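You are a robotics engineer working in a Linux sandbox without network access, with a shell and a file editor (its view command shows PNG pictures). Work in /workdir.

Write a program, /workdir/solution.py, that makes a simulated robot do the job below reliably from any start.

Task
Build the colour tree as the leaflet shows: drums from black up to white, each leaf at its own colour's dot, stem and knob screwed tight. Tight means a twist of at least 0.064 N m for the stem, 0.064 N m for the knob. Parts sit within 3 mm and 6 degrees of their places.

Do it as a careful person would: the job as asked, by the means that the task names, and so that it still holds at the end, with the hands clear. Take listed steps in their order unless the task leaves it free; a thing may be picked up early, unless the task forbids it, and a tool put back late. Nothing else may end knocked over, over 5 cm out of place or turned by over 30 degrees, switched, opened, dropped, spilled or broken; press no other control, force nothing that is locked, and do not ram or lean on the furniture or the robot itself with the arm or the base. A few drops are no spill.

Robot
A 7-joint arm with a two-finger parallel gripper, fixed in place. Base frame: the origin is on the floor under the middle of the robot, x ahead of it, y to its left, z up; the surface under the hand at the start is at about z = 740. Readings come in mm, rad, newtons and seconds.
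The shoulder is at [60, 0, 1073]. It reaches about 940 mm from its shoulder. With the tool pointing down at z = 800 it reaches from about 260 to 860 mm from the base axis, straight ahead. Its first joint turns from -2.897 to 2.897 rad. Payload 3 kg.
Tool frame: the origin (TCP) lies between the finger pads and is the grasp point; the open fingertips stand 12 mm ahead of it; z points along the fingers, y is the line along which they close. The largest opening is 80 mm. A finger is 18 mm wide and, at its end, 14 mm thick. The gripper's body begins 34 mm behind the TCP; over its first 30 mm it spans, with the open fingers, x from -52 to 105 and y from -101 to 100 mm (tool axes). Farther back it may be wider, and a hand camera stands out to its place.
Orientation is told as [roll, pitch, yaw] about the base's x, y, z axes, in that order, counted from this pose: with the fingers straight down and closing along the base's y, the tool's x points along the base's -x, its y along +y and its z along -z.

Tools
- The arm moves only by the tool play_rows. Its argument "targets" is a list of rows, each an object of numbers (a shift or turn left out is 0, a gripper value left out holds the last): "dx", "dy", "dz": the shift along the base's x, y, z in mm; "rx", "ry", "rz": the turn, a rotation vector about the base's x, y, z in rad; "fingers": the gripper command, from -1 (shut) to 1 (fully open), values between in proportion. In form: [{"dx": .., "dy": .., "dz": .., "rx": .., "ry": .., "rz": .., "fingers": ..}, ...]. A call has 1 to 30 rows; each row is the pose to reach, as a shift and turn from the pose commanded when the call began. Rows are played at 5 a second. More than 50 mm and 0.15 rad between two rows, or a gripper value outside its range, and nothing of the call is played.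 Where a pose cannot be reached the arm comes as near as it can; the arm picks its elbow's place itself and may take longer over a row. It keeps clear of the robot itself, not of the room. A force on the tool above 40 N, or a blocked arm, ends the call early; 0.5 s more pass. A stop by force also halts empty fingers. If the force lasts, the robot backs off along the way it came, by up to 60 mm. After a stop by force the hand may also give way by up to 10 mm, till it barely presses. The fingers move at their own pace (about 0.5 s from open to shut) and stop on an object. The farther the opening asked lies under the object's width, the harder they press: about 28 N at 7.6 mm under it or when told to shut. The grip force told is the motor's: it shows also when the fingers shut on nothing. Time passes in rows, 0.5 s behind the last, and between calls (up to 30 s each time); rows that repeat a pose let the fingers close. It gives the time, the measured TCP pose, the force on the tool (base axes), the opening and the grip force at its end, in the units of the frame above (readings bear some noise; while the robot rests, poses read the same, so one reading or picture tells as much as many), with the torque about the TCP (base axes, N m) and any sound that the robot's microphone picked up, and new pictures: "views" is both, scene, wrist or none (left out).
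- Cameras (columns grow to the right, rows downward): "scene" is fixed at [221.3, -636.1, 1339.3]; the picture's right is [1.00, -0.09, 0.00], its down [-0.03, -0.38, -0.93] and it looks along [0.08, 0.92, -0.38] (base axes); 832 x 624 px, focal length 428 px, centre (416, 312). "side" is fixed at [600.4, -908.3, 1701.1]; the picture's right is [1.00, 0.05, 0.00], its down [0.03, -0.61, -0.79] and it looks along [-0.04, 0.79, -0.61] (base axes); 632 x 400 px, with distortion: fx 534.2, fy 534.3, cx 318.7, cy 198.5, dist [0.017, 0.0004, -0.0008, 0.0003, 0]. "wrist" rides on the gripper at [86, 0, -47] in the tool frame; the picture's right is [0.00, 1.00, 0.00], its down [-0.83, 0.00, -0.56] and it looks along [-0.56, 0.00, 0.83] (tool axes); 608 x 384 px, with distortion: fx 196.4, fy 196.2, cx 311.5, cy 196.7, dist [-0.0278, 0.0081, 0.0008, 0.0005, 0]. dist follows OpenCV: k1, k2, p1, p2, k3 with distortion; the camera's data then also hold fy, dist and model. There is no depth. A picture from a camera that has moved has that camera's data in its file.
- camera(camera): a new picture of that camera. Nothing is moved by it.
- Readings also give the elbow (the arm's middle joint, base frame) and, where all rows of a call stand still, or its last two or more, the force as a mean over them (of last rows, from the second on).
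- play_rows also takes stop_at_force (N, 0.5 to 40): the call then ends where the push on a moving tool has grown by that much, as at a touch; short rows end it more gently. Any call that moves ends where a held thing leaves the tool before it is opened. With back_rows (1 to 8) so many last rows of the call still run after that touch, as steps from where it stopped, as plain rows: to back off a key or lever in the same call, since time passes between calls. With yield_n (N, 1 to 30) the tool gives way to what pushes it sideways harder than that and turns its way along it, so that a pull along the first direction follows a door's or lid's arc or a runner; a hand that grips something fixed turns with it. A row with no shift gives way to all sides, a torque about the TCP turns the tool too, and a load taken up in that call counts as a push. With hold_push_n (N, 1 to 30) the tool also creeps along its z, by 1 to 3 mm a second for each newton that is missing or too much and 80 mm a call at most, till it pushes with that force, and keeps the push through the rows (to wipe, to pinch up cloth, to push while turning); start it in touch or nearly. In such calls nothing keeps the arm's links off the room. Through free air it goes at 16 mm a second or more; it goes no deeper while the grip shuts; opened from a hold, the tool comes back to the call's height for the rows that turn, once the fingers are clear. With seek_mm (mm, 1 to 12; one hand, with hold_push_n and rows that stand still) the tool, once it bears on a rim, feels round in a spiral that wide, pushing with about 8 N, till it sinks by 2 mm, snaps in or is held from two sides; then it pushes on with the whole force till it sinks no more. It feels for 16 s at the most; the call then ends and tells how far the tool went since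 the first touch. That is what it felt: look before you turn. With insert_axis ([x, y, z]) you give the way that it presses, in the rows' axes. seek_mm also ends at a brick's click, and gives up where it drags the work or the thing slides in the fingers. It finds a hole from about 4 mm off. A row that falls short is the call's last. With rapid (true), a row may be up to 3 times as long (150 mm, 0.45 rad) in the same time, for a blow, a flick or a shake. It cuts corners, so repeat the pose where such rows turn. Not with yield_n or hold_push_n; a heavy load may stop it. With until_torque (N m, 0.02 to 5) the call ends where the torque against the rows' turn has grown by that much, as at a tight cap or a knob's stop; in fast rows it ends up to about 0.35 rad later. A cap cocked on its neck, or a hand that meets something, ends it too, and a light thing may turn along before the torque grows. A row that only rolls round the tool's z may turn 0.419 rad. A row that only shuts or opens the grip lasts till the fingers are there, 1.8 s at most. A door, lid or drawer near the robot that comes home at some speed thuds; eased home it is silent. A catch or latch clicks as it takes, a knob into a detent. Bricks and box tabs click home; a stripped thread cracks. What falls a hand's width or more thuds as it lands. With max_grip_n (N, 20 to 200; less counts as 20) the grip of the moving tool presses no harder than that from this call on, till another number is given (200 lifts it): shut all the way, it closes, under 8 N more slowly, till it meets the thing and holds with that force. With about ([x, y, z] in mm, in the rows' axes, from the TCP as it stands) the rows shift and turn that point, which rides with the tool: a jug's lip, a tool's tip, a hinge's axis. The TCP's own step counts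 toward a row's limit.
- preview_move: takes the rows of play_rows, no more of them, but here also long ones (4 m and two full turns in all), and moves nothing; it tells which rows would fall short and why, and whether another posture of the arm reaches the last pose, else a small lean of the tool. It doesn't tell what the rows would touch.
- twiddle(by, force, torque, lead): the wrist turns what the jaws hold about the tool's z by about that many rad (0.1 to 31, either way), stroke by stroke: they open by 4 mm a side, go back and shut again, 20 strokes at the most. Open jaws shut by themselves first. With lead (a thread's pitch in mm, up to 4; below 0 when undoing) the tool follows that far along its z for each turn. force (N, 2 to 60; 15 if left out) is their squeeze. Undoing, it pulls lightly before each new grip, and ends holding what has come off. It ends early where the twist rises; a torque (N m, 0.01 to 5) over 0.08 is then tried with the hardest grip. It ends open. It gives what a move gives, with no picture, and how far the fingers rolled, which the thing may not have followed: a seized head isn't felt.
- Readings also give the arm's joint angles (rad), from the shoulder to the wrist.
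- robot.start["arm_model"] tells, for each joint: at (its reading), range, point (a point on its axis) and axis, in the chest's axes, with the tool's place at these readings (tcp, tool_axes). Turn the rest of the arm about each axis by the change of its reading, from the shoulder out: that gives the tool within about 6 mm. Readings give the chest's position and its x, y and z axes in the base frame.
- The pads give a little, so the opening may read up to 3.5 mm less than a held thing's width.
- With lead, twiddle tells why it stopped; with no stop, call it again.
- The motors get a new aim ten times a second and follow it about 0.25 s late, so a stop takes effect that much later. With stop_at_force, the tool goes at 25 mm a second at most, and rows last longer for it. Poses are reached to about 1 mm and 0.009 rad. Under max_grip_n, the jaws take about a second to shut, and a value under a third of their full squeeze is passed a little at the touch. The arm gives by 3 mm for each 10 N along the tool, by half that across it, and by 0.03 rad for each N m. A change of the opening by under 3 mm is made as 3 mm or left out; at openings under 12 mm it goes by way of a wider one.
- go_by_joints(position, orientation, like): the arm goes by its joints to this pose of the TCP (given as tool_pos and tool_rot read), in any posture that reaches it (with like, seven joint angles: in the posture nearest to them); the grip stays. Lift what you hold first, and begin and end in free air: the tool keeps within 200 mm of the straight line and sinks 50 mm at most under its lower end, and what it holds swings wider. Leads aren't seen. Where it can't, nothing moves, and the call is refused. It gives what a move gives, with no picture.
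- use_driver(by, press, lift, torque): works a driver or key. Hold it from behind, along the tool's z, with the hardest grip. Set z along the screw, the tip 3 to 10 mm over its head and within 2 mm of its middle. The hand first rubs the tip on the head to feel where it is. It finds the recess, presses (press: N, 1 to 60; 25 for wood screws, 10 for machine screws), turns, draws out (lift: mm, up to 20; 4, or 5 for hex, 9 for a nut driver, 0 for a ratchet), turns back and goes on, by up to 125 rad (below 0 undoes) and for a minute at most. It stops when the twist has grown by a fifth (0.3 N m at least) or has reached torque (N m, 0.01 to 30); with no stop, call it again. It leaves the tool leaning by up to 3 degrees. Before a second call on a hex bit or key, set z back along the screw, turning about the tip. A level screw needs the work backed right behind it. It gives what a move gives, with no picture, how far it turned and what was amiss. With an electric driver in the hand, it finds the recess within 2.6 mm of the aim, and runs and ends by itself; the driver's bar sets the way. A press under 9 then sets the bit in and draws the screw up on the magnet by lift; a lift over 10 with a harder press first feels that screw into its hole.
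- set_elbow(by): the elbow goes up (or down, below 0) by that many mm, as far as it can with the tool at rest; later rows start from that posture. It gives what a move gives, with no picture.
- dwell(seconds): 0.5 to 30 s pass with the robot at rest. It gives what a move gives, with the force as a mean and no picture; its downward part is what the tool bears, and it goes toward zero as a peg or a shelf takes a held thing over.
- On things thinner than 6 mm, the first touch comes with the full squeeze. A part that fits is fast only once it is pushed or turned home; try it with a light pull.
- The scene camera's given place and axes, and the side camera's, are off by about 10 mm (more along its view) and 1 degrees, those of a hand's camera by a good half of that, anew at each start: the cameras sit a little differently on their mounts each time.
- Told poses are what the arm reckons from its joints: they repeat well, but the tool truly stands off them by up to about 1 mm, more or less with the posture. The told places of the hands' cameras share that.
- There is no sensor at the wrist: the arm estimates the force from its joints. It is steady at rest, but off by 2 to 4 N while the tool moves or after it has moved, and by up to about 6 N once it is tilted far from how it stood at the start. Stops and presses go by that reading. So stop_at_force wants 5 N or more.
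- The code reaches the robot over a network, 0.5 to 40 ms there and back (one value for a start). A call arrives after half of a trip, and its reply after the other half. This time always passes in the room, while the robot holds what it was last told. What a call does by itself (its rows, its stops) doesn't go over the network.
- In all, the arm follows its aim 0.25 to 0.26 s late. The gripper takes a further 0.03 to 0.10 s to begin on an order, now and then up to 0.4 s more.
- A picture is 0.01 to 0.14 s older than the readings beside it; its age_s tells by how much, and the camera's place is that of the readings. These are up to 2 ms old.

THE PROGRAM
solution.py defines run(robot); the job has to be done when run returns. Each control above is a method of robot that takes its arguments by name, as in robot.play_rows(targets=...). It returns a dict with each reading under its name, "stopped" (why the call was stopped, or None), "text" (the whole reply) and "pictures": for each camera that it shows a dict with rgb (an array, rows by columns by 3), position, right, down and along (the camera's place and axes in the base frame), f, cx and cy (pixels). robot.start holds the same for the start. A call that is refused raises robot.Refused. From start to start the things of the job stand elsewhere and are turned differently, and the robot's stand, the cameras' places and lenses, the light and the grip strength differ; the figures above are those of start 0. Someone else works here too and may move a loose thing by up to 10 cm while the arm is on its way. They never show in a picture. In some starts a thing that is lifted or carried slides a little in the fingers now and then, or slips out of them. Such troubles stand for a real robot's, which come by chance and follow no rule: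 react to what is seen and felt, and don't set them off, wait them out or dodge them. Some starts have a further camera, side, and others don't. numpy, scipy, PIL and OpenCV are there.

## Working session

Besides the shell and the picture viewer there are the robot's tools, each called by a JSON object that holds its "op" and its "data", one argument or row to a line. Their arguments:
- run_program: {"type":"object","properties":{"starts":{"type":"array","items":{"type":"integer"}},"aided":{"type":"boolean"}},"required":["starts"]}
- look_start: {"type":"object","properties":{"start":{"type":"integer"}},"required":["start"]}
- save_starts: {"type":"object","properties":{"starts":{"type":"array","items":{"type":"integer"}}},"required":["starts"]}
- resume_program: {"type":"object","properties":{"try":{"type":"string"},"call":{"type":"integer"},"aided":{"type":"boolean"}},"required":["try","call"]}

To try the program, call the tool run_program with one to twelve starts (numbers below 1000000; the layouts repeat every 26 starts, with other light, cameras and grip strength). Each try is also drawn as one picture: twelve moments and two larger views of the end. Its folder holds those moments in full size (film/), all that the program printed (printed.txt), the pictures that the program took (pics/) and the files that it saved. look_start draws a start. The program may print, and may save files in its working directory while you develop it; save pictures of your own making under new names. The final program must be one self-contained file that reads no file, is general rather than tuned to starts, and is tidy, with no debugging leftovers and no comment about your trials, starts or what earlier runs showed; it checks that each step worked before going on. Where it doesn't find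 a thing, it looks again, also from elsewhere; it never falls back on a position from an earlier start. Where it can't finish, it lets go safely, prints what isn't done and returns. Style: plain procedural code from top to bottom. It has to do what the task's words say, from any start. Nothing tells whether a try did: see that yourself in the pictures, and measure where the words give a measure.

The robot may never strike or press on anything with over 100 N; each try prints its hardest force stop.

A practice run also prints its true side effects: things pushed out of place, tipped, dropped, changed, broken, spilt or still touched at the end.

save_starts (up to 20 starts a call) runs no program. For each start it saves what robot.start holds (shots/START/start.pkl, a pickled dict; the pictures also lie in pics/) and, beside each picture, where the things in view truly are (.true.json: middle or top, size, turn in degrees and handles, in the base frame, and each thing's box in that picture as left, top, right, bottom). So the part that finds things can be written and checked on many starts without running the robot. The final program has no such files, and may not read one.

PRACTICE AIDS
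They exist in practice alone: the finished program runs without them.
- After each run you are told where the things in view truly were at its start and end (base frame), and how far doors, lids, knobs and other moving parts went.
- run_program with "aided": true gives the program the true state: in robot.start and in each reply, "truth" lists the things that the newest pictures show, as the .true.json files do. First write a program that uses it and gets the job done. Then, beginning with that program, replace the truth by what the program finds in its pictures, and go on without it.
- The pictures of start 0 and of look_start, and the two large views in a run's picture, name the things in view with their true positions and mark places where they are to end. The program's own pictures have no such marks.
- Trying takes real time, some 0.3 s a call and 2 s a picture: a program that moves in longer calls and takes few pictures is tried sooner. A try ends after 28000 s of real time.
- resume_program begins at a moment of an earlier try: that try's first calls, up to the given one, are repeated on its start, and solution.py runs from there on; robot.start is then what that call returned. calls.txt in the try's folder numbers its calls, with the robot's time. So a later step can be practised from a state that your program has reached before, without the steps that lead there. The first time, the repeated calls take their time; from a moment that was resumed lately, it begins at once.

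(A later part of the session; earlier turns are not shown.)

```bash
cd /workdir && cat src/50_leaves.py src/80_planting.py
```

```text
# ---------------------------------------------------------------- seeing the leaves
# A standing leaf is (x, y, angle): its straight edge and the way its stepped edge faces.

def hue_and_saturation(rgb):
    """Of colours as they would look in a light where the table has its usual colour."""
    balanced = (np.asarray(rgb) * np.array([150, 118, 82]) / job.table_colour / 255).astype(np.float32)
    hsv = cv2.cvtColor(balanced.reshape(1, -1, 3), cv2.COLOR_RGB2HSV).reshape(balanced.shape)
    return np.radians(hsv[..., 0]), hsv[..., 1] * np.clip(hsv[..., 2] / 0.12, 0, 1)


def likeness(name, hue, saturation, wood=0.44):
    """How much colours look like the leaf of that name, from 0 to 1. Hues within wood of the table's must be vivid."""
    to_others = np.array([wrap(other - job.hues[name]) for key, other in job.hues.items() if key != name])
    off = wrap(hue - job.hues[name])
    gap = np.where(off > 0, to_others[to_others > 0].min(), -to_others[to_others < 0].max())
    least = 0.15 + 0.42 * np.exp(-(wrap(hue - 0.53) / wood) ** 2)
    return np.exp(-(off / (0.5 * gap)) ** 4) * np.clip((saturation - least) / 0.15, 0, 1)


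def colour_volume(views, points, names):
    """For each name, the share of the views in which each point has that leaf's colour."""
    total, count = np.zeros((len(names),) + points.shape[:-1], np.float32), 0.0
    for view in views:
        distance = np.linalg.norm(points - view.place, axis=-1)
        seen = in_sight(view, points) * np.minimum(1, (300 / distance) ** 2)
        hue, saturation = hue_and_saturation(colours_at(view, points))
        total += [likeness(name, hue, saturation) * seen for name in names]
        count = count + seen
    return total / (count + 0.2 * len(views))


def match_leaf(views, name, middle, floor=RACK_FLOOR):
    """The standing leaf near middle that best explains the views' colours: (score, leaf)."""
    step, widths = 2.0, np.array(LEAVES[name][:1] + LEAVES[name][:4]) * CELL
    depths = np.array([1, 12, 36, 60, 84])
    weights = np.array([4.0, 1.0, 1.0, 0.7, 0.4])
    grid = level_grid(at_height(middle, floor + LEAF_HEIGHT), 90, step)
    volume = colour_volume(views, grid - depths[:, None, None, None] * UP, [name])[0]
    offsets = level_grid(np.zeros(3), 60, step)
    best = (-1.0, None)
    for angle in np.arange(120) * np.pi / 60:
        along, across = offsets @ heading(angle) + 40, offsets @ heading(angle + np.pi / 2)
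        score = 0
        for layer, width, weight in zip(volume, widths, weights):
            on = np.exp(-(across / 2) ** 2) * np.clip(np.minimum(along, width - along) / 2 + 0.5, 0, 1)
            near = (np.abs(across) < 9) & (along > -14) & (along < width + 14)
            kernel = on / on.sum() - 0.7 * near / near.sum()
            score = score + weight * cv2.filter2D(layer, -1, kernel.astype(np.float32), borderType=cv2.BORDER_CONSTANT)
        peak = np.unravel_index(score.argmax(), score.shape)
        if score[peak] > best[0]:
            best = (score[peak], np.array([*(grid[peak] - 40 * heading(angle))[:2], angle]))
    return best[0] / weights.sum(), best[1]


def slots_apart(leaf, other):
    """How many slots of one rack other stands to the left of leaf, or None if they don't share one."""
    shift = at_height(other, 0) - at_height(leaf, 0)
    along, across = shift @ heading(leaf[2]), shift @ heading(leaf[2] + np.pi / 2)
    count = int(round(across / RACK_PITCH))
    parallel = abs(wrap(other[2] - leaf[2])) < 0.14 and abs(along) < 7 + 0.07 * abs(across)
    return count if parallel and abs(across - count * RACK_PITCH) < 5 and abs(count) < 5 else None


def rack_slot(rack, number):
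    """The pose of a leaf in that slot of a rack, which is given as the pose of its slot 0."""
    return np.array([*(rack[:2] + number * RACK_PITCH * heading(rack[2] + np.pi / 2)[:2]), rack[2]])


def top_edge(leaf, name, top=RACK_FLOOR + LEAF_HEIGHT):
    return at_height(leaf, top) + np.arange(4, LEAVES[name][0] * CELL - 3, 2.0)[:, None] * heading(leaf[2])


def find_leaves(views, names):
    """Where the named leaves stand. Clear ones give the racks, whose other slots are then tried."""
    grid = level_grid(at_height(job.base, RACK_FLOOR + LEAF_HEIGHT), 560, 4.0)
    volumes = colour_volume(views, grid - np.array([2, 30])[:, None, None, None] * UP, names).mean(1)
    loose = {}
    for name, volume in zip(names, volumes):
        volume = blurred(volume, 3) - 0.7 * blurred(volume, 9)
        peaks = (volume == cv2.dilate(volume, np.ones((25, 25)))) & (volume >= 0.6 * volume.max())
        likely = grid[peaks][np.argsort(-volume[peaks])[:2]]
        loose[name] = max((match_leaf(views, name, p) for p in likely), key=lambda match: match[0])
    found, free = {}, []
    for seed in sorted(loose, key=lambda name: -loose[name][0]):
        if seed in found:
            continue
        numbers = {name: slots_apart(loose[seed][1], loose[name][1]) for name in loose if name not in found}
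        numbers = {name: k for name, k in numbers.items() if k or name == seed}
        if len(numbers) < 2:
            continue

        def misfit(rack):
            errors = np.array([rack_slot(rack, k) - loose[name][1] for name, k in numbers.items()])
            return np.r_[errors[:, :2].ravel(), 50 * wrap(errors[:, 2])]

        rack = least_squares(misfit, loose[seed][1]).x
        found.update({name: rack_slot(rack, k) for name, k in numbers.items()})
        free += [rack_slot(rack, k) for k in range(max(numbers.values()) - 4, min(numbers.values()) + 5)
                 if k not in numbers.values()]
    for name in [name for name in names if name not in found]:
        options = free + [loose[name][1]]
        scores = [colour_volume(views, top_edge(leaf, name) - UP, [name]).mean() for leaf in options]
        crowded = any(apart(grip_point(loose[name][1]), grip_point(leaf)) < 30 for leaf in found.values())
        scores[-1] *= 0 if crowded else 0.4 if free else 1
        trace('leaf', name, np.array(scores))
        if max(scores) > 0.03:
            found[name] = options[int(np.argmax(scores))]
    return found


# A leaf's full pose is (corner, axes): the outer lower corner of its foot, and as columns the
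# ways toward its stepped edge, through its thickness and toward its top.

def leaf_pose(leaf, floor, tilt=0.0):
    """The full pose of a leaf that stands on floor, leaning outward by tilt."""
    along, across = heading(leaf[2]), heading(leaf[2] + np.pi / 2)
    return at_height(leaf, floor) + FOOT_LENGTH * along, turned(across * tilt) @ np.array([along, across, UP]).T


def standing(pose):
    """The (x, y, angle) of a leaf that stands at that full pose."""
    return np.array([*placed(pose, [-FOOT_LENGTH, 0, 0])[:2], np.arctan2(pose[1][1, 0], pose[1][0, 0])])


def leaf_boxes(name):
    """The rows and the foot of a leaf as (left, bottom, right, top), counted from its corner."""
    rows = [(-FOOT_LENGTH, LEAF_HEIGHT - ROW * (k + 1), cells * CELL - FOOT_LENGTH, LEAF_HEIGHT - ROW * k)
            for k, cells in enumerate(LEAVES[name])]
    return np.array(rows + [(-FOOT_LENGTH, 0, 0, LEAF_HEIGHT - 5 * ROW)])


def bearing(eye, points):
    """The angle from straight down toward the straight edge, at which eye sees points of a leaf."""
    return np.arctan2(eye[0] - points[..., 0], eye[2] - points[..., -1])


def pierce(name, eye, bearings):
    """The points at which sight lines in a leaf's plane enter it and leave it."""
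    ways = -np.stack([np.sin(bearings), np.zeros_like(bearings), np.cos(bearings)], -1)
    t = (leaf_boxes(name).reshape(-1, 2, 2) - eye[::2]) / (ways[:, None, None, ::2] + 1e-9)
    enter, leave = t.min(2).max(2), t.max(2).min(2)
    hit = enter <= leave
    enter, leave = np.where(hit, enter, 400).min(1), np.where(hit, leave, 0).max(1)
    return [eye * [1, 0, 1] + ways * depth[:, None] for depth in (enter, leave)]


def leaf_corners(name, eye):
    """The corners of a leaf that eye sees, by rising bearing."""
    boxes = leaf_boxes(name)
    corners = np.unique(np.concatenate([boxes[:1, [0, 3]], boxes[:, [2, 1]], boxes[:, [2, 3]]]), axis=0)
    corners = corners[np.argsort(bearing(eye, corners))]
    met = [pierce(name, eye, bearing(eye, corners) + off)[0][:, ::2] for off in (-0.002, 0.002)]
    return corners[np.min([np.linalg.norm(m - corners, axis=1) for m in met], 0) < 4]


def fit_leaf_sideways(view, name, pose, reach):
    """Corrects a standing leaf's pose across its plane, from the sides of the strip that it makes edge-on."""
    corner, axes = pose
    eye = (camera_pose(view)[0] - corner) @ axes
    ends = bearing(eye, leaf_corners(name, eye)[[0, -1]])
    near, far = pierce(name, eye, np.linspace(ends[0] + 0.015, ends[1] - 0.03, 70))
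    used = (np.linalg.norm(near - eye, axis=1) < 300) & (near[:, 2] > 25)
    near, far = near[used], far[used]
    nearer = np.linalg.norm(near - eye, axis=1) / np.linalg.norm(far - eye, axis=1)
    ticks = np.arange(-2 * reach - 6, 2 * reach + 6, 0.2)
    edges = edge_strength(view, corner + near @ axes.T, np.tile(axes[:, 1], (len(near), 1)), ticks)
    offsets, turns = np.meshgrid(np.arange(-reach, reach, 0.15), np.arange(-reach, reach, 0.15))
    middle = offsets[..., None] + turns[..., None] * (near[:, 0] + 34) / 51
    rows = np.broadcast_to(np.arange(len(near)), middle.shape)
    score = 0
    for side in (-1, 1):
        edge = middle + side * LEAF_HALF
        edge = side * np.maximum(side * edge, side * (eye[1] + (edge - eye[1]) * nearer))
        score = score + map_coordinates(edges, [rows, (edge - ticks[0]) / 0.2], order=1).mean(2) / 2
    peak = np.unravel_index(score.argmax(), score.shape)
    offset, turn = offsets[peak], turns[peak]
    return (corner + axes[:, 1] * (offset + turn * 34 / 51), axes @ turned([0, 0, turn / 51])), score[peak]


def fit_leaf_lengthwise(view, name, pose, reach):
    """Corrects a standing leaf's pose along its plane, from its corners and from the rack's sides."""
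    corner, axes = pose
    eye = (camera_pose(view)[0] - corner) @ axes
    corners = leaf_corners(name, eye)
    ends = bearing(eye, corners[[0, -1]])
    bearings = np.arange(ends[0] - 0.2, ends[1] + 0.2, 0.001)
    near = pierce(name, eye, np.clip(bearings, ends[0] + 0.002, ends[1] - 0.002))[0]
    depth = np.minimum(np.linalg.norm((near - eye)[:, ::2], axis=1), 250)
    points = eye * [1, 0, 1] - depth[:, None] * np.stack([np.sin(bearings), 0 * bearings, np.cos(bearings)], -1)
    points = corner + points @ axes.T
    line, left, right = (np.mean([colours_at(view, points + y * axes[:, 1]) for y in offsets], 0)
                         for offsets in ((-0.9, 0, 0.9), (-6, -5), (5, 6)))
    slope = np.linalg.norm(gaussian_filter1d(line, 3, axis=0, order=1), axis=1) * 5
    edges = slope / (slope + 0.1 * np.linalg.norm(gaussian_filter1d(line, 8, axis=0), axis=1) + 3)
    edges *= project(view, points)[:, 1] < view.rgb.shape[0] - 40
    strip = np.minimum(np.linalg.norm(line - left, axis=1), np.linalg.norm(line - right, axis=1))
    strip = strip / (strip + 0.1 * np.linalg.norm(line, axis=1) + 1e-3)
    clues = [0.5 * edges] * len(corners)
    for end, inward in ((0, 1), (-1, -1)):
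        inside = inward * (bearings - ends[end])
        own = np.median(line[(inside > 0.04) & (inside < 0.12)], 0)
        alike = np.exp(-np.sum((tint(line) - tint(own)) ** 2, axis=1) / 0.13 ** 2)
        alike = gaussian_filter1d(alike * np.minimum(1, 2.2 * line.sum(1) / (own.sum() + 1)) + strip, 8)
        clues[end] = edges * (0.3 + 2 * np.clip(np.roll(alike, -16 * inward) - np.roll(alike, 16 * inward), 0, 1))
    shifts = np.arange(-reach, reach, 0.2)
    rims = np.array([(x, y, RACK_TOP - RACK_FLOOR) for x in (-FOOT_LENGTH - 8.5, 8) for y in (-22, -15, 15, 22)])
    rack = edge_strength(view, corner + rims @ axes.T, np.tile(axes[:, 0], (8, 1)), shifts).mean(0)
    score = 3 * gaussian_filter1d(rack, 5)
    for point, clue in zip(corners, clues):
        score += (point[1] > 25) * np.interp(bearing(eye, point + np.outer(shifts, [1, 0])), bearings, clue)
    return corner + axes[:, 0] * shifts[score.argmax()], axes


def fit_leaf(view, name, pose):
    """A standing leaf's pose from an edge-on view, and how clearly its sides show."""
    pose, _ = fit_leaf_sideways(view, name, pose, 7.0)
    return fit_leaf_sideways(view, name, fit_leaf_lengthwise(view, name, pose, 9.0), 2.0)


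def colour_name(view, name, pose, names):
    """Which of the named leaves the top edge of a leaf at that pose looks most like."""
    spots = [(x - FOOT_LENGTH, 0, LEAF_HEIGHT) for x in np.arange(6, LEAVES[name][0] * CELL - 4, 2.0)]
    hue, saturation = hue_and_saturation(np.median(colours_at(view, pose[0] + spots @ pose[1].T), 0))
    return min(names, key=lambda key: abs(wrap(job.hues[key] - hue))) if saturation > 0.2 else None


# ---------------------------------------------------------------- handling the leaves

def facing(leaf):
    """The attitude in which the camera looks at a leaf's stepped edge."""
    return np.array([leaf[2] + np.pi, 0, 0])


def sight_leaf(name, leaf, floor=RACK_FLOOR):
    """A standing leaf's place from a look at its edge, or None if it doesn't stand near there."""
    for _ in range(3):
        p = grip_point(leaf, floor + LEAF_GRIP + 51)
        view = look_from(p, facing(leaf), clear=CLEAR, opening=30)
        if apart(job.tcp, p) > 25:
            return None
        pose, sides = fit_leaf(view, name, leaf_pose(leaf, floor))
        leaf, before = standing(pose), leaf
        trace('leaf', name, leaf, leaf - before, sides, colour_name(view, name, pose, LEAVES))
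        if sides < 0.3 or colour_name(view, name, pose, rack_of(name)) != name:
            return None
        if apart(leaf, before) < 4 and abs(wrap(leaf[2] - before[2])) < 0.04:
            return leaf
    return None


def grip_standing_leaf(leaf, floor):
    """Shuts the fingers on a standing leaf's faces; job.held is then its pose in the tool's frame."""
    p = grip_point(leaf, floor + LEAF_GRIP)
    move(p + 32 * UP, facing(leaf), opening=17)
    if not move(p, facing(leaf), step=5, rest=2, stop_at_force=8):
        set_fingers(0)
        job.held = ((leaf_pose(leaf, floor)[0] - job.tcp) @ job.tool * [1, 0, 1], FACE_GRIP)
        if holding(2 * LEAF_HALF):
            return True
    let_go(17)
    return False


def grip_leaf(name):
    """Grips a leaf in its slot of the rack; tells whether it stood there and is held."""
    leaf = sight_leaf(name, job.slots[name])
    if leaf is not None:
        job.slots[name] = leaf
    return leaf is not None and grip_standing_leaf(leaf, RACK_FLOOR)


def lift_leaf(width=2 * LEAF_HALF):
    """Lifts the gripped leaf clear of its neighbours; tells whether it is still held."""
    move(job.aim[0] + 28 * UP, step=8)
    move(job.tcp + 120 * UP, step=20, far=True)
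    return job.opening > max(1, width - 5)


def move_rack(name, leaf):
    """Notes that the named leaf has that pose now, and that its rack has gone with it."""
    job.slots.update({other: rack_slot(leaf, number) for other, number in rack_of(name).items()})


def rack_paths(start, plans, pivots):
    """Poses of a gripped leaf's middle as it turns its rack about pivots and drives it, by turns."""
    poses = [np.tile(start, (len(plans), 1))]
    for stage in range(3):
        turn, share, drive = plans[:, 3 * stage:3 * stage + 3].T
        x, y, angle = poses[-1].T
        pivot = pivots * np.clip(share, 0, 1)
        for t in (0.25, 0.5, 0.75, 1):
            new = angle + t * turn
            poses.append(np.stack([x + pivot * (np.sin(new) - np.sin(angle)),
                                   y + pivot * (np.cos(angle) - np.cos(new)), new], 1))
        x, y, angle = poses[-1].T
        poses += [np.stack([x - t * drive * np.sin(angle), y + t * drive * np.cos(angle), angle], 1)
                  for t in (1 / 3, 2 / 3, 1)]
    return np.stack(poses, 1)


def plan_steering(handle):
    """A way to slide a rack by one of its leaves, so that all in it are in reach, near its home."""
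    rack = rack_of(handle)
    middle = RACK_PITCH * (min(rack.values()) + max(rack.values())) / 2
    start, home = ([*grip_point(leaf)[:2], leaf[2]] for leaf in (job.slots[handle], job.home[handle]))
    left = RACK_PITCH * np.array([number for name, number in rack.items() if name not in job.done])
    points = np.unique(np.round(obstacles([*rack, 'rack']) / [8, 8, 1]) * [8, 8, 1], axis=0)
    points = points[(np.linalg.norm(points[:, :2] - start[:2], axis=1) < 300) & (points[:, 2] < STACK_TOP - 30)]
    weights = np.where(points[:, 2] < BASE_TOP - 1, 1.0, 6.0)

    def cost(plans):
        paths = rack_paths(start, plans, middle)
        places, along, across = paths * [1, 1, 0], heading(paths[..., 2]), heading(paths[..., 2] + np.pi / 2)
        centres = places + middle * across
        gaps = np.maximum(np.abs(along @ points.T - np.sum(centres * along, 2)[..., None]) - 44,
                          np.abs(across @ points.T - np.sum(centres * across, 2)[..., None]) - 96)
        contact = (np.maximum(5 - gaps, 0) * weights).max(2)
        reach = np.linalg.norm((places - SHOULDER)[..., :2], axis=2).max(1)
        ends = np.linalg.norm((places[:, -1:] + left[:, None] * across[:, -1:] - SHOULDER)[..., :2], axis=2).max(1)
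        away = np.linalg.norm(centres[:, -1] - at_height(home, 0) - middle * heading(home[2] + np.pi / 2), axis=1)
        length = np.linalg.norm(np.diff(paths, axis=1) * [1, 1, 95], axis=2).sum(1)
        return (contact.max(1) + contact.mean(1) + 5 * np.maximum(reach - 790, 0) + 5 * np.maximum(ends - 776, 0)
                + 0.3 * np.hypot(away, 95 * wrap(paths[:, -1, 2] - home[2])) + 0.04 * length)

    spread = np.tile([0.5, 0.6, 50], 3)
    plans = np.tile([0, 0.5, 0], 3) + np.random.default_rng(1).normal(size=(1500, 9)) * spread
    plan = evolve(cost, plans, 0.45 * spread, 27)
    trace('plan', handle, plan, cost(plan[None]))
    return rack_paths(start, plan[None], middle)[0]


def steer_rack(handle):
    """Slides a rack over the table by one of its leaves."""
    if not grip_leaf(handle):
        return False
    z = job.aim[0][2]
    for stage in plan_steering(handle)[1:]:
        if move(at_height(stage, z), facing(stage), step=6, swing=0.05, stop_at_force=15):
            break
    angle = job.attitude[0] + np.pi
    move_rack(handle, np.array([*(job.tcp - GRIP_OUT * heading(angle))[:2], angle]))
    let_go(17)
    return True


def pick_leaf(name):
    """Draws a leaf out of its rack. A rack out of reach is first slid nearer, and later back."""
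    def spare(other):
        return spare_reach(grip_point(job.slots[other]), facing(job.slots[other]))

    returned = False
    for _ in range(6):
        if name not in job.slots:
            take_stock()
            continue
        mates = [other for other in rack_of(name) if other not in job.done]
        astray = apart(job.slots[name], job.home[name]) > 20 or abs(wrap(job.slots[name][2] - job.home[name][2])) > 0.2
        if spare(name) < SPARE:
            going = steer_rack(max(mates, key=spare))
        elif mates == [name] and astray and not returned:
            going = returned = steer_rack(name)
        elif grip_leaf(name) and lift_leaf():
            return
        else:
            going = False
        if not going:
            before = job.slots[name]
            take_stock(but=name)
            if apart(before, job.slots[name]) < 15:
                if not (spare(name) >= SPARE and grip_leaf(name) and lift_leaf()):
                    recover_leaf(name)
                return
    raise Stuck(f'the {name} leaf could not be picked up')


def leaf_in_hand():
    return job.tcp + job.tool @ job.held[0], job.tool @ job.held[1]


def over_slot(name, height, outward=0.0, sideways=0.0, tilt=0.0):
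    """The tool's pose that has the held leaf's corner so far from the outer end of its slot's mouth."""
    corner, axes = leaf_pose(place_of(name), BASE_TOP + height, tilt)
    tool = axes @ job.held[1].T
    return corner + outward * heading(place_of(name)[2]) + sideways * axes[:, 1] - tool @ job.held[0], tool


def corner_depth():
    return BASE_TOP - leaf_in_hand()[0][2]


def steepest_tilt(name):
    """How far the held leaf can be tilted outward over its slot within the arm's reach."""
    for tilt in (0.15, 0.12):
        p, tool = over_slot(name, 5, 5, 0, tilt)
        if spare_reach(p, attitude_of(tool)) > 15:
            return tilt
    return 0.09


def feel_corner(name):
    """Touches the base beside the slot with the held leaf's corner, in case it has slid in the fingers."""
    tilt = steepest_tilt(name)
    if go(over_slot(name, 70, 12, 8), step=30) or go(over_slot(name, 30, 5, 8, tilt), step=15, swing=0.05):
        return False
    if not go(over_slot(name, -8, 5, 8, tilt), step=4, stop_at_force=6) or not holding(2 * LEAF_HALF):
        return False
    trace('slid', name, -corner_depth())
    job.held = (job.held[0] + corner_depth() * UP @ job.tool, job.held[1])
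    return not go(over_slot(name, 4, 5, 8, tilt), step=4)


def slip_into_slot(name, sweep, inset):
    """Sweeps the tilted leaf's corner across its slot till it drops in, then rights the leaf and seats it."""
    tilt = steepest_tilt(name)
    go(over_slot(name, 3, -inset, 0, tilt), step=4, rest=1)
    zigzag = zip(np.linspace(0.5, -2.5, 13), np.sin(np.arange(13) * np.pi / 4) * sweep)
    play([over_slot(name, height, -inset, side, tilt) for height, side in zigzag])
    play([over_slot(name, height, -inset, 0, tilt) for height in (-3.5, -4.5, -5.5, -6.5)], stop_at_force=6)
    trace('probe', name, corner_depth(), job.reply['ft_force'])
    if corner_depth() < 4.5:
        return False
    play([over_slot(name, -6, 1.2, 0, t) for t in np.r_[tilt, np.linspace(tilt, 0, 8)]]
         + [over_slot(name, height, 0.5) for height in (-8, -10, -12, -14, -16, -17)], stop_at_force=8)
    trace('seat', name, corner_depth(), job.reply['ft_force'], job.attitude[1:])
    return corner_depth() > 12 and holding(2 * LEAF_HALF)


def stands_upright(name):
    """Checks a leaf in the base by a look at its edge. In doubt the fingers feel for it, which also rights it."""
    for _ in range(3):
        place, top = place_of(name), SLOT_FLOOR + LEAF_HEIGHT
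        view = look_from(grip_point(place, top + 36), facing(place), clear=CLEAR, opening=30)
        check_base(view)
        place = place_of(name)
        pose, sides = fit_leaf_sideways(view, name, leaf_pose(place, SLOT_FLOOR), 8.0)
        lean = grip_point(standing(pose)) - grip_point(place)
        trace('placed', name, lean @ heading(place[2] + np.pi / 2), sides, colour_name(view, name, pose, LEAVES))
        if sides > 0.25 and np.linalg.norm(lean) < 2.5:
            break
        p = grip_point(place, top + 3) + 4 * heading(place[2])
        move(p + 0.5 * lean + 16 * UP, facing(place), opening=17)
        move(p + 0.5 * lean, facing(place), step=5, stop_at_force=6)
        move(p, facing(place), rest=2)
        if set_fingers(0) < 1:
            let_go(17)
            return False
        let_go(LOOSE_GRIP)
    return True


def fit_leaf_in_base(name):
    pick_leaf(name)
    for sweep, inset in ((2, 1.8), (2.5, 4), (3, 9), (3.5, 14)):
        p, tool = over_slot(name, 175, 12, 8)
        attitude = attitude_of(tool)
        if travel(drawn_in(p, attitude), attitude, p[2], picture=True) or not holding(2 * LEAF_HALF):
            return False
        check_base(snapshot())
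        if feel_corner(name) and slip_into_slot(name, sweep, inset):
            let_go(LOOSE_GRIP)
            return stands_upright(name)
        move(job.tcp + 18 * UP, step=5)
        if not holding(2 * LEAF_HALF):
            return False
        go(over_slot(name, 50, 10), step=15, swing=0.05)
    return False
```

```bash
cd /workdir && cat src/85_fallen.py
```

```text
# ---------------------------------------------------------------- picking up a fallen leaf
# A grip is the tool's pose in the leaf's frame, with the width that the fingers shut on.

def on_leaf(name, points):
    x, z = points[..., 0], points[..., 2]
    return sum((x >= left) & (x < right) & (z >= bottom) & (z < top) for left, bottom, right, top in leaf_boxes(name)) > 0


def leaf_points(name, step):
    """Points spread evenly over a leaf's middle plane."""
    x, z = np.meshgrid(np.arange(step / 2 - FOOT_LENGTH, CELL, step), np.arange(step / 2, LEAF_HEIGHT, step))
    points = np.stack([x, 0 * x, z], -1)
    return points[on_leaf(name, points)]


def leaf_rim(name):
    """Points along a leaf's outline, and the outward way at each."""
    points, ways = [], []
    for left, bottom, right, top in leaf_boxes(name):
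        for x in np.arange(left + CELL / 6, right, CELL / 3):
            points, ways = points + [(x, 0, bottom), (x, 0, top)], ways + [(0, 0, -1), (0, 0, 1)]
        for z in np.arange(bottom + 3, top, 6):
            points, ways = points + [(left, 0, z), (right, 0, z)], ways + [(-1, 0, 0), (1, 0, 0)]
    points, ways = np.array(points), np.array(ways, float)
    outer = ~on_leaf(name, points + ways)
    return points[outer], ways[outer]


def leaf_evidence(view, name):
    """For each pixel 1 where it has the leaf's colour, 0 where something may hide the leaf, else -1."""
    hue, saturation = hue_and_saturation(view.rgb)
    own = likeness(name, hue, saturation, 0.19).astype(np.float32)
    other = np.max([likeness(key, hue, saturation) for key in LEAVES if key != name], 0)
    seen = in_sight(view, camera_pose(view)[0] + 300 * pixel_rays(view)[1])
    seen = cv2.erode(seen.astype(np.uint8), np.ones((3, 3)), borderValue=0)
    return blurred(seen * np.minimum(2 * own - 1 + 0.8 * other * (1 - own), 1), 0.8)


def leaf_coloured_places(views, name):
    """The places that most views show in a leaf's colour, the likeliest first."""
    grid = level_grid(at_height(job.base, TABLE), 560, 7.0)
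    grid = grid + np.arange(2, 170, 14)[:, None, None, None] * UP
    volume = np.array([blurred(layer, 2) for layer in colour_volume(views, grid, [name])[0]])
    plan = volume.max(0)
    peaks = (plan == cv2.dilate(plan, np.ones((21, 21)))) & (plan > 0.5 * plan.max())
    places = np.take_along_axis(grid, volume.argmax(0)[None, ..., None], 0)[0]
    return places[peaks][np.argsort(-plan[peaks])[:3]]


def fit_loose_leaf(views, name, middle):
    """The pose near middle in which a leaf best fits its colour in the views, and how clearly its outline shows."""
    evidence = [leaf_evidence(view, name) for view in views]
    layered = [np.dstack([image, np.log(view.rgb + 12)]) for view, image in zip(views, evidence)]
    inner, (rim, ways) = leaf_points(name, 12.0), leaf_rim(name)
    centre = inner.mean(0)

    def area_cost(trials):
        axes = turned(trials[:, 3:])
        spots = trials[:, None, :3] + (inner - centre) @ np.swapaxes(axes, 1, 2)
        total = 0.3 * np.maximum(TABLE - spots[..., 2].min(1), 0)
        for view, image in zip(views, evidence):
            ray = (view.place - trials[:, :3]) / np.linalg.norm(view.place - middle)
            size = np.abs(np.sum(ray * axes[:, :, 1], 1)) / np.linalg.norm(ray, axis=1) ** 3 + 0.06
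            total = total - size * sample(image, project(view, spots)).mean(1)
        return total

    def rim_cost(trials, sharpness=3.0):
        axes = turned(trials[:, 3:])
        total = 0
        for view, image in zip(views, layered):
            rays = (view.place - trials[:, None, :3]) @ axes + centre - rim
            edge = rim - centre - np.sign(rays[..., 1] * np.sum(rays * ways, 2))[..., None] * [0, LEAF_HALF, 0]
            inside, outside = (sample(image, project(view, trials[:, None, :3] + (edge + out * ways) @ np.swapaxes(axes, 1, 2)))
                               for out in (-1.4, 1.7))
            step = np.linalg.norm((inside - outside)[..., 1:], axis=2)
            total = total + ((outside - inside)[..., 0] - sharpness * step / (step + 0.25)).mean(1) / len(views)
        return total

    spread = np.array([8, 8, 8, 0.2, 0.2, 0.2])
    trials = np.c_[middle + np.random.default_rng(1).normal(size=(5000, 3)) * 14, Rotation.random(5000, 1).as_rotvec()]
    first = evolve(area_cost, trials, spread, 10)
    flips = [np.r_[first[:3], turn_between(np.eye(3), turned(first[3:]) @ turned([0, angle, 0]) * [side, side, 1])]
             for angle in np.arange(4) * np.pi / 2 for side in (-1, 1)]
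    fits = np.array([evolve(area_cost, np.tile(flip, (30, 1)), 0.7 * spread, 14) for flip in flips])
    fits = np.array([evolve(rim_cost, np.tile(fit, (30, 1)), 0.2 * spread, 18) for fit in fits[np.argsort(area_cost(fits))[:2]]])
    trace('fit', -rim_cost(fits), -area_cost(fits))
    best = fits[np.argmin(rim_cost(fits) + area_cost(fits) / len(views))]
    return (best[:3] - turned(best[3:]) @ centre, turned(best[3:])), -rim_cost(best[None], 0)[0]


def edge_grip(name, row, slant, depth=0.0, way=1):
    """A grip on both ends of a row. At no slant the fingers point at the leaf's face; they reach through it and depth more."""
    left, bottom, right, top = leaf_boxes(name)[row]
    along, closing = np.array([0, np.cos(slant), -np.sin(slant)]), np.array([way, 0.0, 0.0])
    short = max(0, 9 * abs(along[1]) + 9 * abs(along[2]) - LEAF_HALF - depth)
    pad = np.array([(left + right) / 2, -short * np.sign(along[1]), (bottom + top) / 2])
    return pad - 3 * along, np.array([np.cross(closing, along), closing, along]).T, right - left


def all_grips(name):
    """The grips on a leaf's edges and faces that the leaf itself leaves room for, with their holds from 0 to 1."""
    boxes, points = leaf_boxes(name), leaf_points(name, 1.7)
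    grips = [edge_grip(name, row, slant, depth, way) for row in range(6) if boxes[row, 2] <= 0
             for slant in np.arange(24) * np.pi / 12 for depth in (0, 3, 8) for way in (-1, 1)]
    rim = {(x, 0, z) for left, bottom, right, top in boxes for x in np.arange(left, right + 1, CELL) for z in (bottom, top)}
    grips += [(np.array(p) - back * axes[:, 2], axes, 2 * LEAF_HALF) for p in rim for back in (4, -4)
              for axes in (turned([0, angle, 0]) * [way, way, 1] for angle in np.arange(16) * np.pi / 8 for way in (-1, 1))]
    usable = []
    for p, axes, width in grips:
        x, y, z = ((points - p) @ axes).T
        past = (np.abs(x) < 11) & (z < 14) & (np.abs(y) > width / 2)
        padded = (np.abs(x) < 9) & (z < 12) & (z > -6) & (np.abs(y) > width / 2 - 2.1)
        if not past.any() and z[(x > -55) & (x < 110)].min() > -27 and padded.sum() >= (40 if width < 5 else 3):
            usable.append((p, axes, width, min(1, padded.sum() / (90 if width < 5 else 20))))
    return usable


def opening_for(width):
    return min(80, width + 12)


def fingertip_height(places, tools, opening):
    return places[:, 2] + 12 * tools[:, 2, 2] - 9 * np.abs(tools[:, 2, 0]) - (opening / 2 + 12) * np.abs(tools[:, 2, 1])


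def ease(room, places, tools, opening):
    """For each pose, how many mm the hand has to spare, up to 8; what the hand or the arm lacks counts against it."""
    fingers, body = np.min([clearances(room, places - back * tools[:, :, 2], tools, opening) for back in (0, 15)], 0)
    tips = fingertip_height(places, tools, opening) - TABLE
    gaps = np.array([fingers + 2, tips + 6, body, spare_room(places, tools) / 2])
    return np.clip(gaps.min(0), 0, 8) + 2 * np.minimum(gaps, 0).sum(0)


def best_grip(name, pose, blocked):
    """The grip on a loose leaf that has the most room and hold, or None."""
    room, weight, best = room_without([name]), leaf_points(name, 8.5).mean(0), (-np.inf, None)
    grips = [grip for grip in all_grips(name) if (pose[1] @ grip[1])[2, 2] < -0.6]
    for width in {grip[2] for grip in grips}:
        alike = [grip for grip in grips if grip[2] == width]
        p, axes, _, hold = map(np.array, zip(*alike))
        places, tools = placed(pose, p), pose[1] @ axes
        gaps = ease(room, places, tools, opening_for(width))
        merit = gaps + 5 * hold - 6 * tools[:, 2, 2] - 0.04 * np.linalg.norm(p - weight, axis=1)
        merit -= 8 * sum(np.linalg.norm(places - other, axis=1) < 12 for other in blocked)
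        merit[gaps < -12] = -np.inf
        best = max(best, (merit.max(), alike[merit.argmax()]), key=lambda option: option[0])
    trace('grip', best[0], best[1] and (best[1][0], attitude_of(pose[1] @ best[1][1]), best[1][2:]))
    return best[1]


def way_out(name, pose):
    """The level shift that draws a loose leaf out from under the steps of the standing ones."""
    points, rises = placed(pose, leaf_points(name, 4.25)), np.arange(6, LEAF_HEIGHT, 12)[:, None, None] * UP

    def ways_of_those_above(shift):
        ways = []
        for other in job.slots.keys() - {name}:
            corner, axes = known_pose(other)
            local = (points + shift - corner) @ axes
            if on_leaf(other, local[(np.abs(local[:, 1]) < 4) & ~on_leaf(other, local)] + rises).any():
                ways.append(axes[:, 0])
        return ways

    way = sum(ways_of_those_above(0), np.zeros(3))
    shifts = np.arange(0, 100, 10)[:, None] * way / max(np.linalg.norm(way), 1e-6)
    return next((shift for shift in shifts if not ways_of_those_above(0.9 * shift)), shifts[-1])


def take_loose_leaf(name, pose, grip):
    """Grips a loose leaf and lifts it; job.held is then its pose in the tool's frame."""
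    p, tool, width = placed(pose, grip[0]), pose[1] @ grip[1], grip[2]
    attitude = attitude_of(tool)
    before = p - 15 * tool[:, 2]
    stopped = travel(drawn_in(at_height(before, max(CLEAR, p[2] + 50)), attitude), attitude, opening=opening_for(width))
    stopped = stopped or move(before + 25 * UP, attitude, step=20) or move(before, attitude, step=5, stop_at_force=8)
    stopped = stopped or move(p - 4 * tool[:, 2], attitude, step=3, stop_at_force=6)
    if not stopped and move(p + 2 * tool[:, 2], attitude, step=1, rest=1, stop_at_force=5):
        move(job.tcp - 0.4 * tool[:, 2], attitude)
    trace('reached', job.tcp - p, job.reply['ft_force'])
    if np.linalg.norm(job.tcp - p) < 4:
        set_fingers(0)
        job.held = (pose[0] - job.tcp) @ job.tool, job.tool.T @ pose[1]
        trace('gripped', job.opening, width)
        trace('way out', way_out(name, pose))
        if holding(width):
            move(job.tcp + way_out(name, pose) + 2 * UP, step=5, stop_at_force=10)
        if holding(width) and lift_leaf(width):
            return True
    let_go(opening_for(width))
    return False


def flat_axes(toward, face):
    """The axes of a leaf that lies with its top toward that angle, on one face (1) or the other (-1)."""
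    return np.array([np.cross(face * UP, heading(toward)), face * UP, heading(toward)]).T


def resting_places(name, over_edge):
    """Places for a flat leaf's middle with the bare table that it leaves round it, for each way its top may point."""
    grid = level_grid(at_height(job.base, TABLE), 700, 5.0)
    taken = blurred(covered(job.views, grid), 1) > 0.42
    edge, angle = table_edge()
    if over_edge:
        taken &= (grid - edge) @ heading(angle) > 15
        sides = np.r_[-560:-200:10, 210:570:10][:, None] * heading(angle + np.pi / 2)
        spots, ways = edge + sides + (LEAF_HEIGHT / 2 - OVERHANG) * heading(angle), [angle + np.pi]
        spots = spots[np.linalg.norm((spots - 300 * heading(angle))[:, :2], axis=1) > 380]
    else:
        spots, ways = grid[::4, ::4].reshape(-1, 3), np.arange(12) * np.pi / 6
        spots = spots[np.abs(np.linalg.norm((spots - SHOULDER)[:, :2], axis=1) - 560) < 180]
    bare = sample(distance_transform_edt(~taken).astype(np.float32) * 5, (spots - grid[0, 0])[:, :2] / 5)
    bare = np.minimum(bare, room_without([name]).query(spots + 4 * UP)[0])
    best = np.flatnonzero(bare > min(115, bare.max() - 10))
    return spots[best[::1 + len(best) // 40]], ways


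def lay_leaf_down(name):
    """Lays the held leaf on bare table and gives its pose there.

    If the grip lets it be laid flat, its top is left out over the table's edge.
    Otherwise it is stood aslant and left to fall flat.
    """
    width, points = job.opening, leaf_points(name, 4.25)
    over_edge = abs(job.held[1][2, 1]) > 0.72
    room, (spots, ways), options = room_without([name]), resting_places(name, over_edge), []
    for flat in (flat_axes(way, face) for way in ways for face in (-1, 1)):
        corners = spots + LEAF_HALF * UP - flat @ [-FOOT_LENGTH / 2, 0, LEAF_HEIGHT / 2]
        pointing = flat @ job.held[1][2]
        hinge = flat @ points[np.argmax(points @ job.held[1][2])]
        for steepest in (0.8,) if over_edge else (0.8, 0.35):
            slant = max(0, np.arctan2(np.hypot(*pointing[:2]), -pointing[2]) - steepest)
            turn = turned(slant * heading(np.arctan2(pointing[0], -pointing[1])))
            tools = np.tile(turn @ flat @ job.held[1].T, (len(spots), 1, 1))
            places = corners + hinge - turn @ hinge - tools @ job.held[0]
            places[:, 2] += np.maximum(TABLE - fingertip_height(places, tools, width), 0)
            merit = ease(room, places, tools, opening_for(width)) - 3 * slant - 100 * (slant > 1.3)
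            merit += 0.03 * np.minimum(spare_reach(places, attitude_of(tools)), 150)
            if over_edge:
                side = np.tile(flat @ FACE_GRIP, (len(spots), 1, 1))
                merit += np.minimum(spare_room(corners + flat @ [0, 0, LEAF_GRIP] + SIDE_LIFT * UP, side) - 15, 0)
            k = merit.argmax()
            options.append((merit[k], (places[k], tools[k]), (corners[k], flat)))
    merit, (p, tool), pose = max(options, key=lambda option: option[0])
    trace('lay', merit, over_edge, p, attitude_of(tool))
    if not travel(p + 35 * UP, attitude_of(tool)) and not move(p + 6 * UP, step=5, stop_at_force=8):
        move(p - 4 * UP, step=1, stop_at_force=5)
    let_go(min(80, width + 30))
    return pose


def sight_flat_leaf(name, pose):
    """A flat leaf's pose from a close look at its outline, or None if it doesn't lie near that pose."""
    rim, ways = leaf_rim(name)
    points, ways = placed(pose, rim), ways @ pose[1].T
    middle = points.mean(0)
    view = look_at(middle, 200, (azimuth(middle), 0.25, 0), clear=CLEAR, opening=80)
    points[:, 2] = np.where(dot(view.place - points, ways) > 0, TABLE, TABLE + 2 * LEAF_HALF)
    ticks = np.arange(-20, 20, 0.2)
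    strength = edge_strength(view, points, ways, ticks)
    effects = np.c_[ways[:, :2], np.cross(points - middle, ways)[:, 2]]

    def sharpness(trials, outside=0.0):
        columns = (trials @ effects.T + outside - ticks[0]) / 0.2
        return map_coordinates(strength, [np.broadcast_to(np.arange(len(ways)), columns.shape), columns], order=1).mean(1)

    spread = np.array([4, 4, 0.04])
    fit = evolve(lambda trials: -sharpness(trials), np.random.default_rng(1).normal(size=(3000, 3)) * spread, 0.2 * spread, 18)
    score = sharpness(fit[None])[0] - sharpness(fit[None], 4.0)[0]
    turn = turned(fit[2] * UP)
    pose = middle + at_height(fit, 0) + turn @ (pose[0] - middle), turn @ pose[1]
    trace('flat', placed(pose, [8.5 * max(LEAVES[name] + (4,)) - 68, 0, 66.5]), fit, score)
    return pose if score > 0.2 else None


def overhangs(pose):
    """Whether a flat leaf's top stands out over the table's edge so that the fingers can take it."""
    edge, angle = table_edge()
    top = placed(pose, [GRIP_OUT - FOOT_LENGTH, 0, LEAF_HEIGHT])
    square = pose[1][:, 2] @ heading(angle) < -0.98 and abs(pose[1][2, 1]) > 0.9999
    return square and (edge - top) @ heading(angle) > OVERHANG - 8


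def swing_down(top, p, tool):
    """Poses from fingers down at top to a pose with the hand level, turning it about the forearm."""
    t = np.linspace(0, 1, 24)[:, None]
    down = tool_axes([azimuth(top) - wrist_angles(p[None], tool[None])[2][0], 0, 0])
    return list(zip(top + t * (p - top), turned(t * turn_between(down, tool)) @ down))


def take_from_side(pose):
    """Takes an overhanging leaf by its faces, and turns it upright."""
    p, tool = placed(pose, [GRIP_OUT - FOOT_LENGTH, 0, LEAF_GRIP]), pose[1] @ FACE_GRIP
    outside = p - 45 * tool[:, 2]
    swing = swing_down(at_height(p + 60 * tool[:, 2], HIGH), p + 20 * tool[:, 2] + SIDE_LIFT * UP, tool)
    if travel(swing[0][0], attitude_of(swing[0][1]), opening=30) or play(swing):
        return False
    attitude = attitude_of(tool)
    stopped = move(outside + 70 * UP, attitude) or move(outside, attitude, step=20, rest=1)
    if not stopped and not move(p + 0.5 * UP, attitude, step=5, rest=2, stop_at_force=8):
        set_fingers(0)
        job.held = ((pose[0] - job.tcp) @ job.tool * [1, 0, 1], FACE_GRIP)
        trace('side', job.tcp - p, job.opening, job.reply['joint angles'])
    if holding(2 * LEAF_HALF):
        move(job.aim[0] + 20 * UP, attitude, step=8)
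    elif not stopped:
        move(outside, attitude, opening=30, step=10)
        move(outside + 70 * UP, attitude)
    move(swing[-1][0], attitude, step=25)
    play(swing[::-1])
    return holding(2 * LEAF_HALF)


def another_leaf_at(name, pose):
    """Whether most of a leaf at that pose would lie within another one that stands where it should."""
    points = placed(pose, leaf_points(name, 8.5))
    for other in job.slots.keys() - {name}:
        corner, axes = known_pose(other)
        local = (points - corner) @ axes
        if np.mean(on_leaf(other, local) & (np.abs(local[:, 1]) < 5)) > 0.5:
            return True
    return False


def find_loose_leaf(name, places):
    """Looks at each place from all round; gives the pose in which the leaf shows most clearly, or None."""
    best = (0.1, None)
    for middle in places:
        pose, clearness = fit_loose_leaf(look_all_round(middle), name, middle)
        trace('loose', name, placed(pose, [8.5 * max(LEAVES[name] + (4,)) - 68, 0, 66.5]), 'tilt', np.degrees(np.arccos(pose[1][2, 2])), 'yaw', np.degrees(standing(pose)[2]), clearness)
        if not another_leaf_at(name, pose):
            best = max(best, (clearness, pose), key=lambda option: option[0])
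        if best[0] > 0.25:
            break
    pose, points = best[1], leaf_points(name, 8.5)
    if pose and np.abs(placed(pose, points)[:, 2] - TABLE - LEAF_HALF).max() < 7:
        axes = flat_axes(np.arctan2(pose[1][1, 2], pose[1][0, 2]), np.sign(pose[1][2, 1]))
        corner = at_height(placed(pose, points.mean(0)), TABLE + LEAF_HALF) - axes @ points.mean(0)
        return sight_flat_leaf(name, (corner, axes)) or pose
    return pose


def recover_leaf(name):
    """Finds a leaf that is not in its slot of the rack, and gets it into the usual grip.

    A fallen leaf is taken however it can be, laid with its top over the table's edge, and taken anew.
    """
    places, blocked, pose = leaf_coloured_places(job.views, name), [], None
    for _ in range(10):
        pose = pose or find_loose_leaf(name, places)
        if pose is None:
            take_stock(but=name)
            pose = find_loose_leaf(name, leaf_coloured_places(job.views, name))
        if pose is None:
            raise Stuck(f'the {name} leaf was not found')
        places = [placed(pose, leaf_points(name, 8.5).mean(0))]
        if pose[1][2, 2] > 0.996 and min(abs(pose[0][2] - floor) for floor in (RACK_FLOOR, SLOT_FLOOR)) < 4:
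            floor = SLOT_FLOOR if apart(pose[0], job.base) < BASE_RADIUS else RACK_FLOOR
            leaf = sight_leaf(name, standing(pose), floor)
            if leaf is not None and grip_standing_leaf(leaf, floor) and lift_leaf():
                return
        if overhangs(pose) and not blocked:
            if take_from_side(pose):
                return
            blocked, pose = [pose[0]], None
            continue
        grip = best_grip(name, pose, blocked)
        if grip is None:
            raise Stuck(f'the {name} leaf lies where the hand cannot get at it')
        if take_loose_leaf(name, pose, grip):
            pose = lay_leaf_down(name)
            places, blocked = [placed(pose, leaf_points(name, 8.5).mean(0))], []
            pose = sight_flat_leaf(name, pose)
        else:
            blocked, pose = blocked + [placed(pose, grip[0])], None
    raise Stuck(f'the {name} leaf could not be picked up')
```

```bash
cd /workdir; cat mk.sh; wc -l src/*.py; cat dev/dbg.py; grep -n "trace\|keep(\|brief(\|dump_state\|job.now" src/*.py | wc -l
```

```text
#!/bin/bash
# mk.sh [experiment]  : builds solution.py with the debug helpers
cd /workdir; cat src/[0-9]*.py dev/dbg.py $1 > solution.py; python3 -m py_compile solution.py
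    76 src/00_head.py
   144 src/10_geo.py
   207 src/15_move.py
   116 src/20_base.py
    39 src/30_survey.py
   175 src/40_round.py
   226 src/50_leaves.py
   103 src/60_room.py
   217 src/70_rounds.py
   124 src/75_strays.py
   107 src/77_stem.py
   242 src/80_planting.py
   377 src/85_fallen.py
    80 src/90_main.py
  2233 total
import pickle as _pk
np.set_printoptions(suppress=True, linewidth=200)
_log=open('log.txt','w')
def trace(*a):
    _log.write(' '.join(str(np.round(x,3) if isinstance(x,(np.ndarray,float,np.floating)) else x) for x in a)+'\n'); _log.flush()
_n=[0]
def keep(view):
    _n[0]+=1
    d=dict(vars(view)); d['rgb']=view.rgb.astype(np.uint8); d['truth']=job.reply.get('truth'); d['mount']=job.mount; d['base']=getattr(job,'base',None)
    _pk.dump(d,open('view%03d.pkl'%_n[0],'wb')); trace('view',_n[0])
    for t in d['truth'] or []:
        if t['name'].replace(' colour leaf','').replace(' disc','')==getattr(job,'now',None):
            q=(np.array(t['centre'])-view.tcp)@view.tool
            if 'leaf' in t['name']: q=q+[68-t['size'][0]/2,0,66.5]
            trace('true',job.now,t['centre'],np.round(q,1),'tilt',t['tilt'],'yaw',t['yaw'],t['foot_top_z'])
def dump_state(name='state.pkl'):
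    _pk.dump({k:v for k,v in vars(job).items() if k not in ('robot','reply') and (k!='views' or getattr(job,'_dumped',None) is not v) and k!='_dumped'},open(name,'wb')); job._dumped=job.views
def load_state(path,robot):
    vars(job).update(_pk.load(open(path,'rb'))); job.robot=robot; note(robot.start)
def brief(tag):
    t=[l for l in job.reply['text'].split('\n') if not l.startswith(('chest','elbow','joint','pictures','tool_rot'))]
    trace(tag,'|','; '.join(t))

def over(name,h,lat=0,rad=0):
    a=job.base[2]+DOT_ANGLES[list(DOTS).index(name)]
    p=at_height(job.base,BASE_TOP+128+h)+(SLOT_START+34+rad)*heading(a)+lat*heading(a+np.pi/2)
    return p,within_wrist_range((a+np.pi,0,0),p)
def foot(name,x=0):
    p,a=over(name,0); F=np.array([heading(a[0]+np.pi),heading(a[0]-np.pi/2),UP])
    return F@(job.tcp+job.tool@[x,0,128]-(p-128*UP))
def tr(name):
    for t in job.reply.get('truth') or []:
        if t['name'].startswith(name): return t
def say(tag,name='light blue'):
    snapshot(); t=tr(name); print(tag, t and (t['centre'],t['tilt'],t['yaw'],t['foot_top_z']), 'open',job.opening,'tcp',job.tcp,'att',job.attitude.round(3))
    return t
def resume(robot):
    vars(job).update(_pk.loads(STATE)); job.robot=robot; note(robot.start)
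44
```

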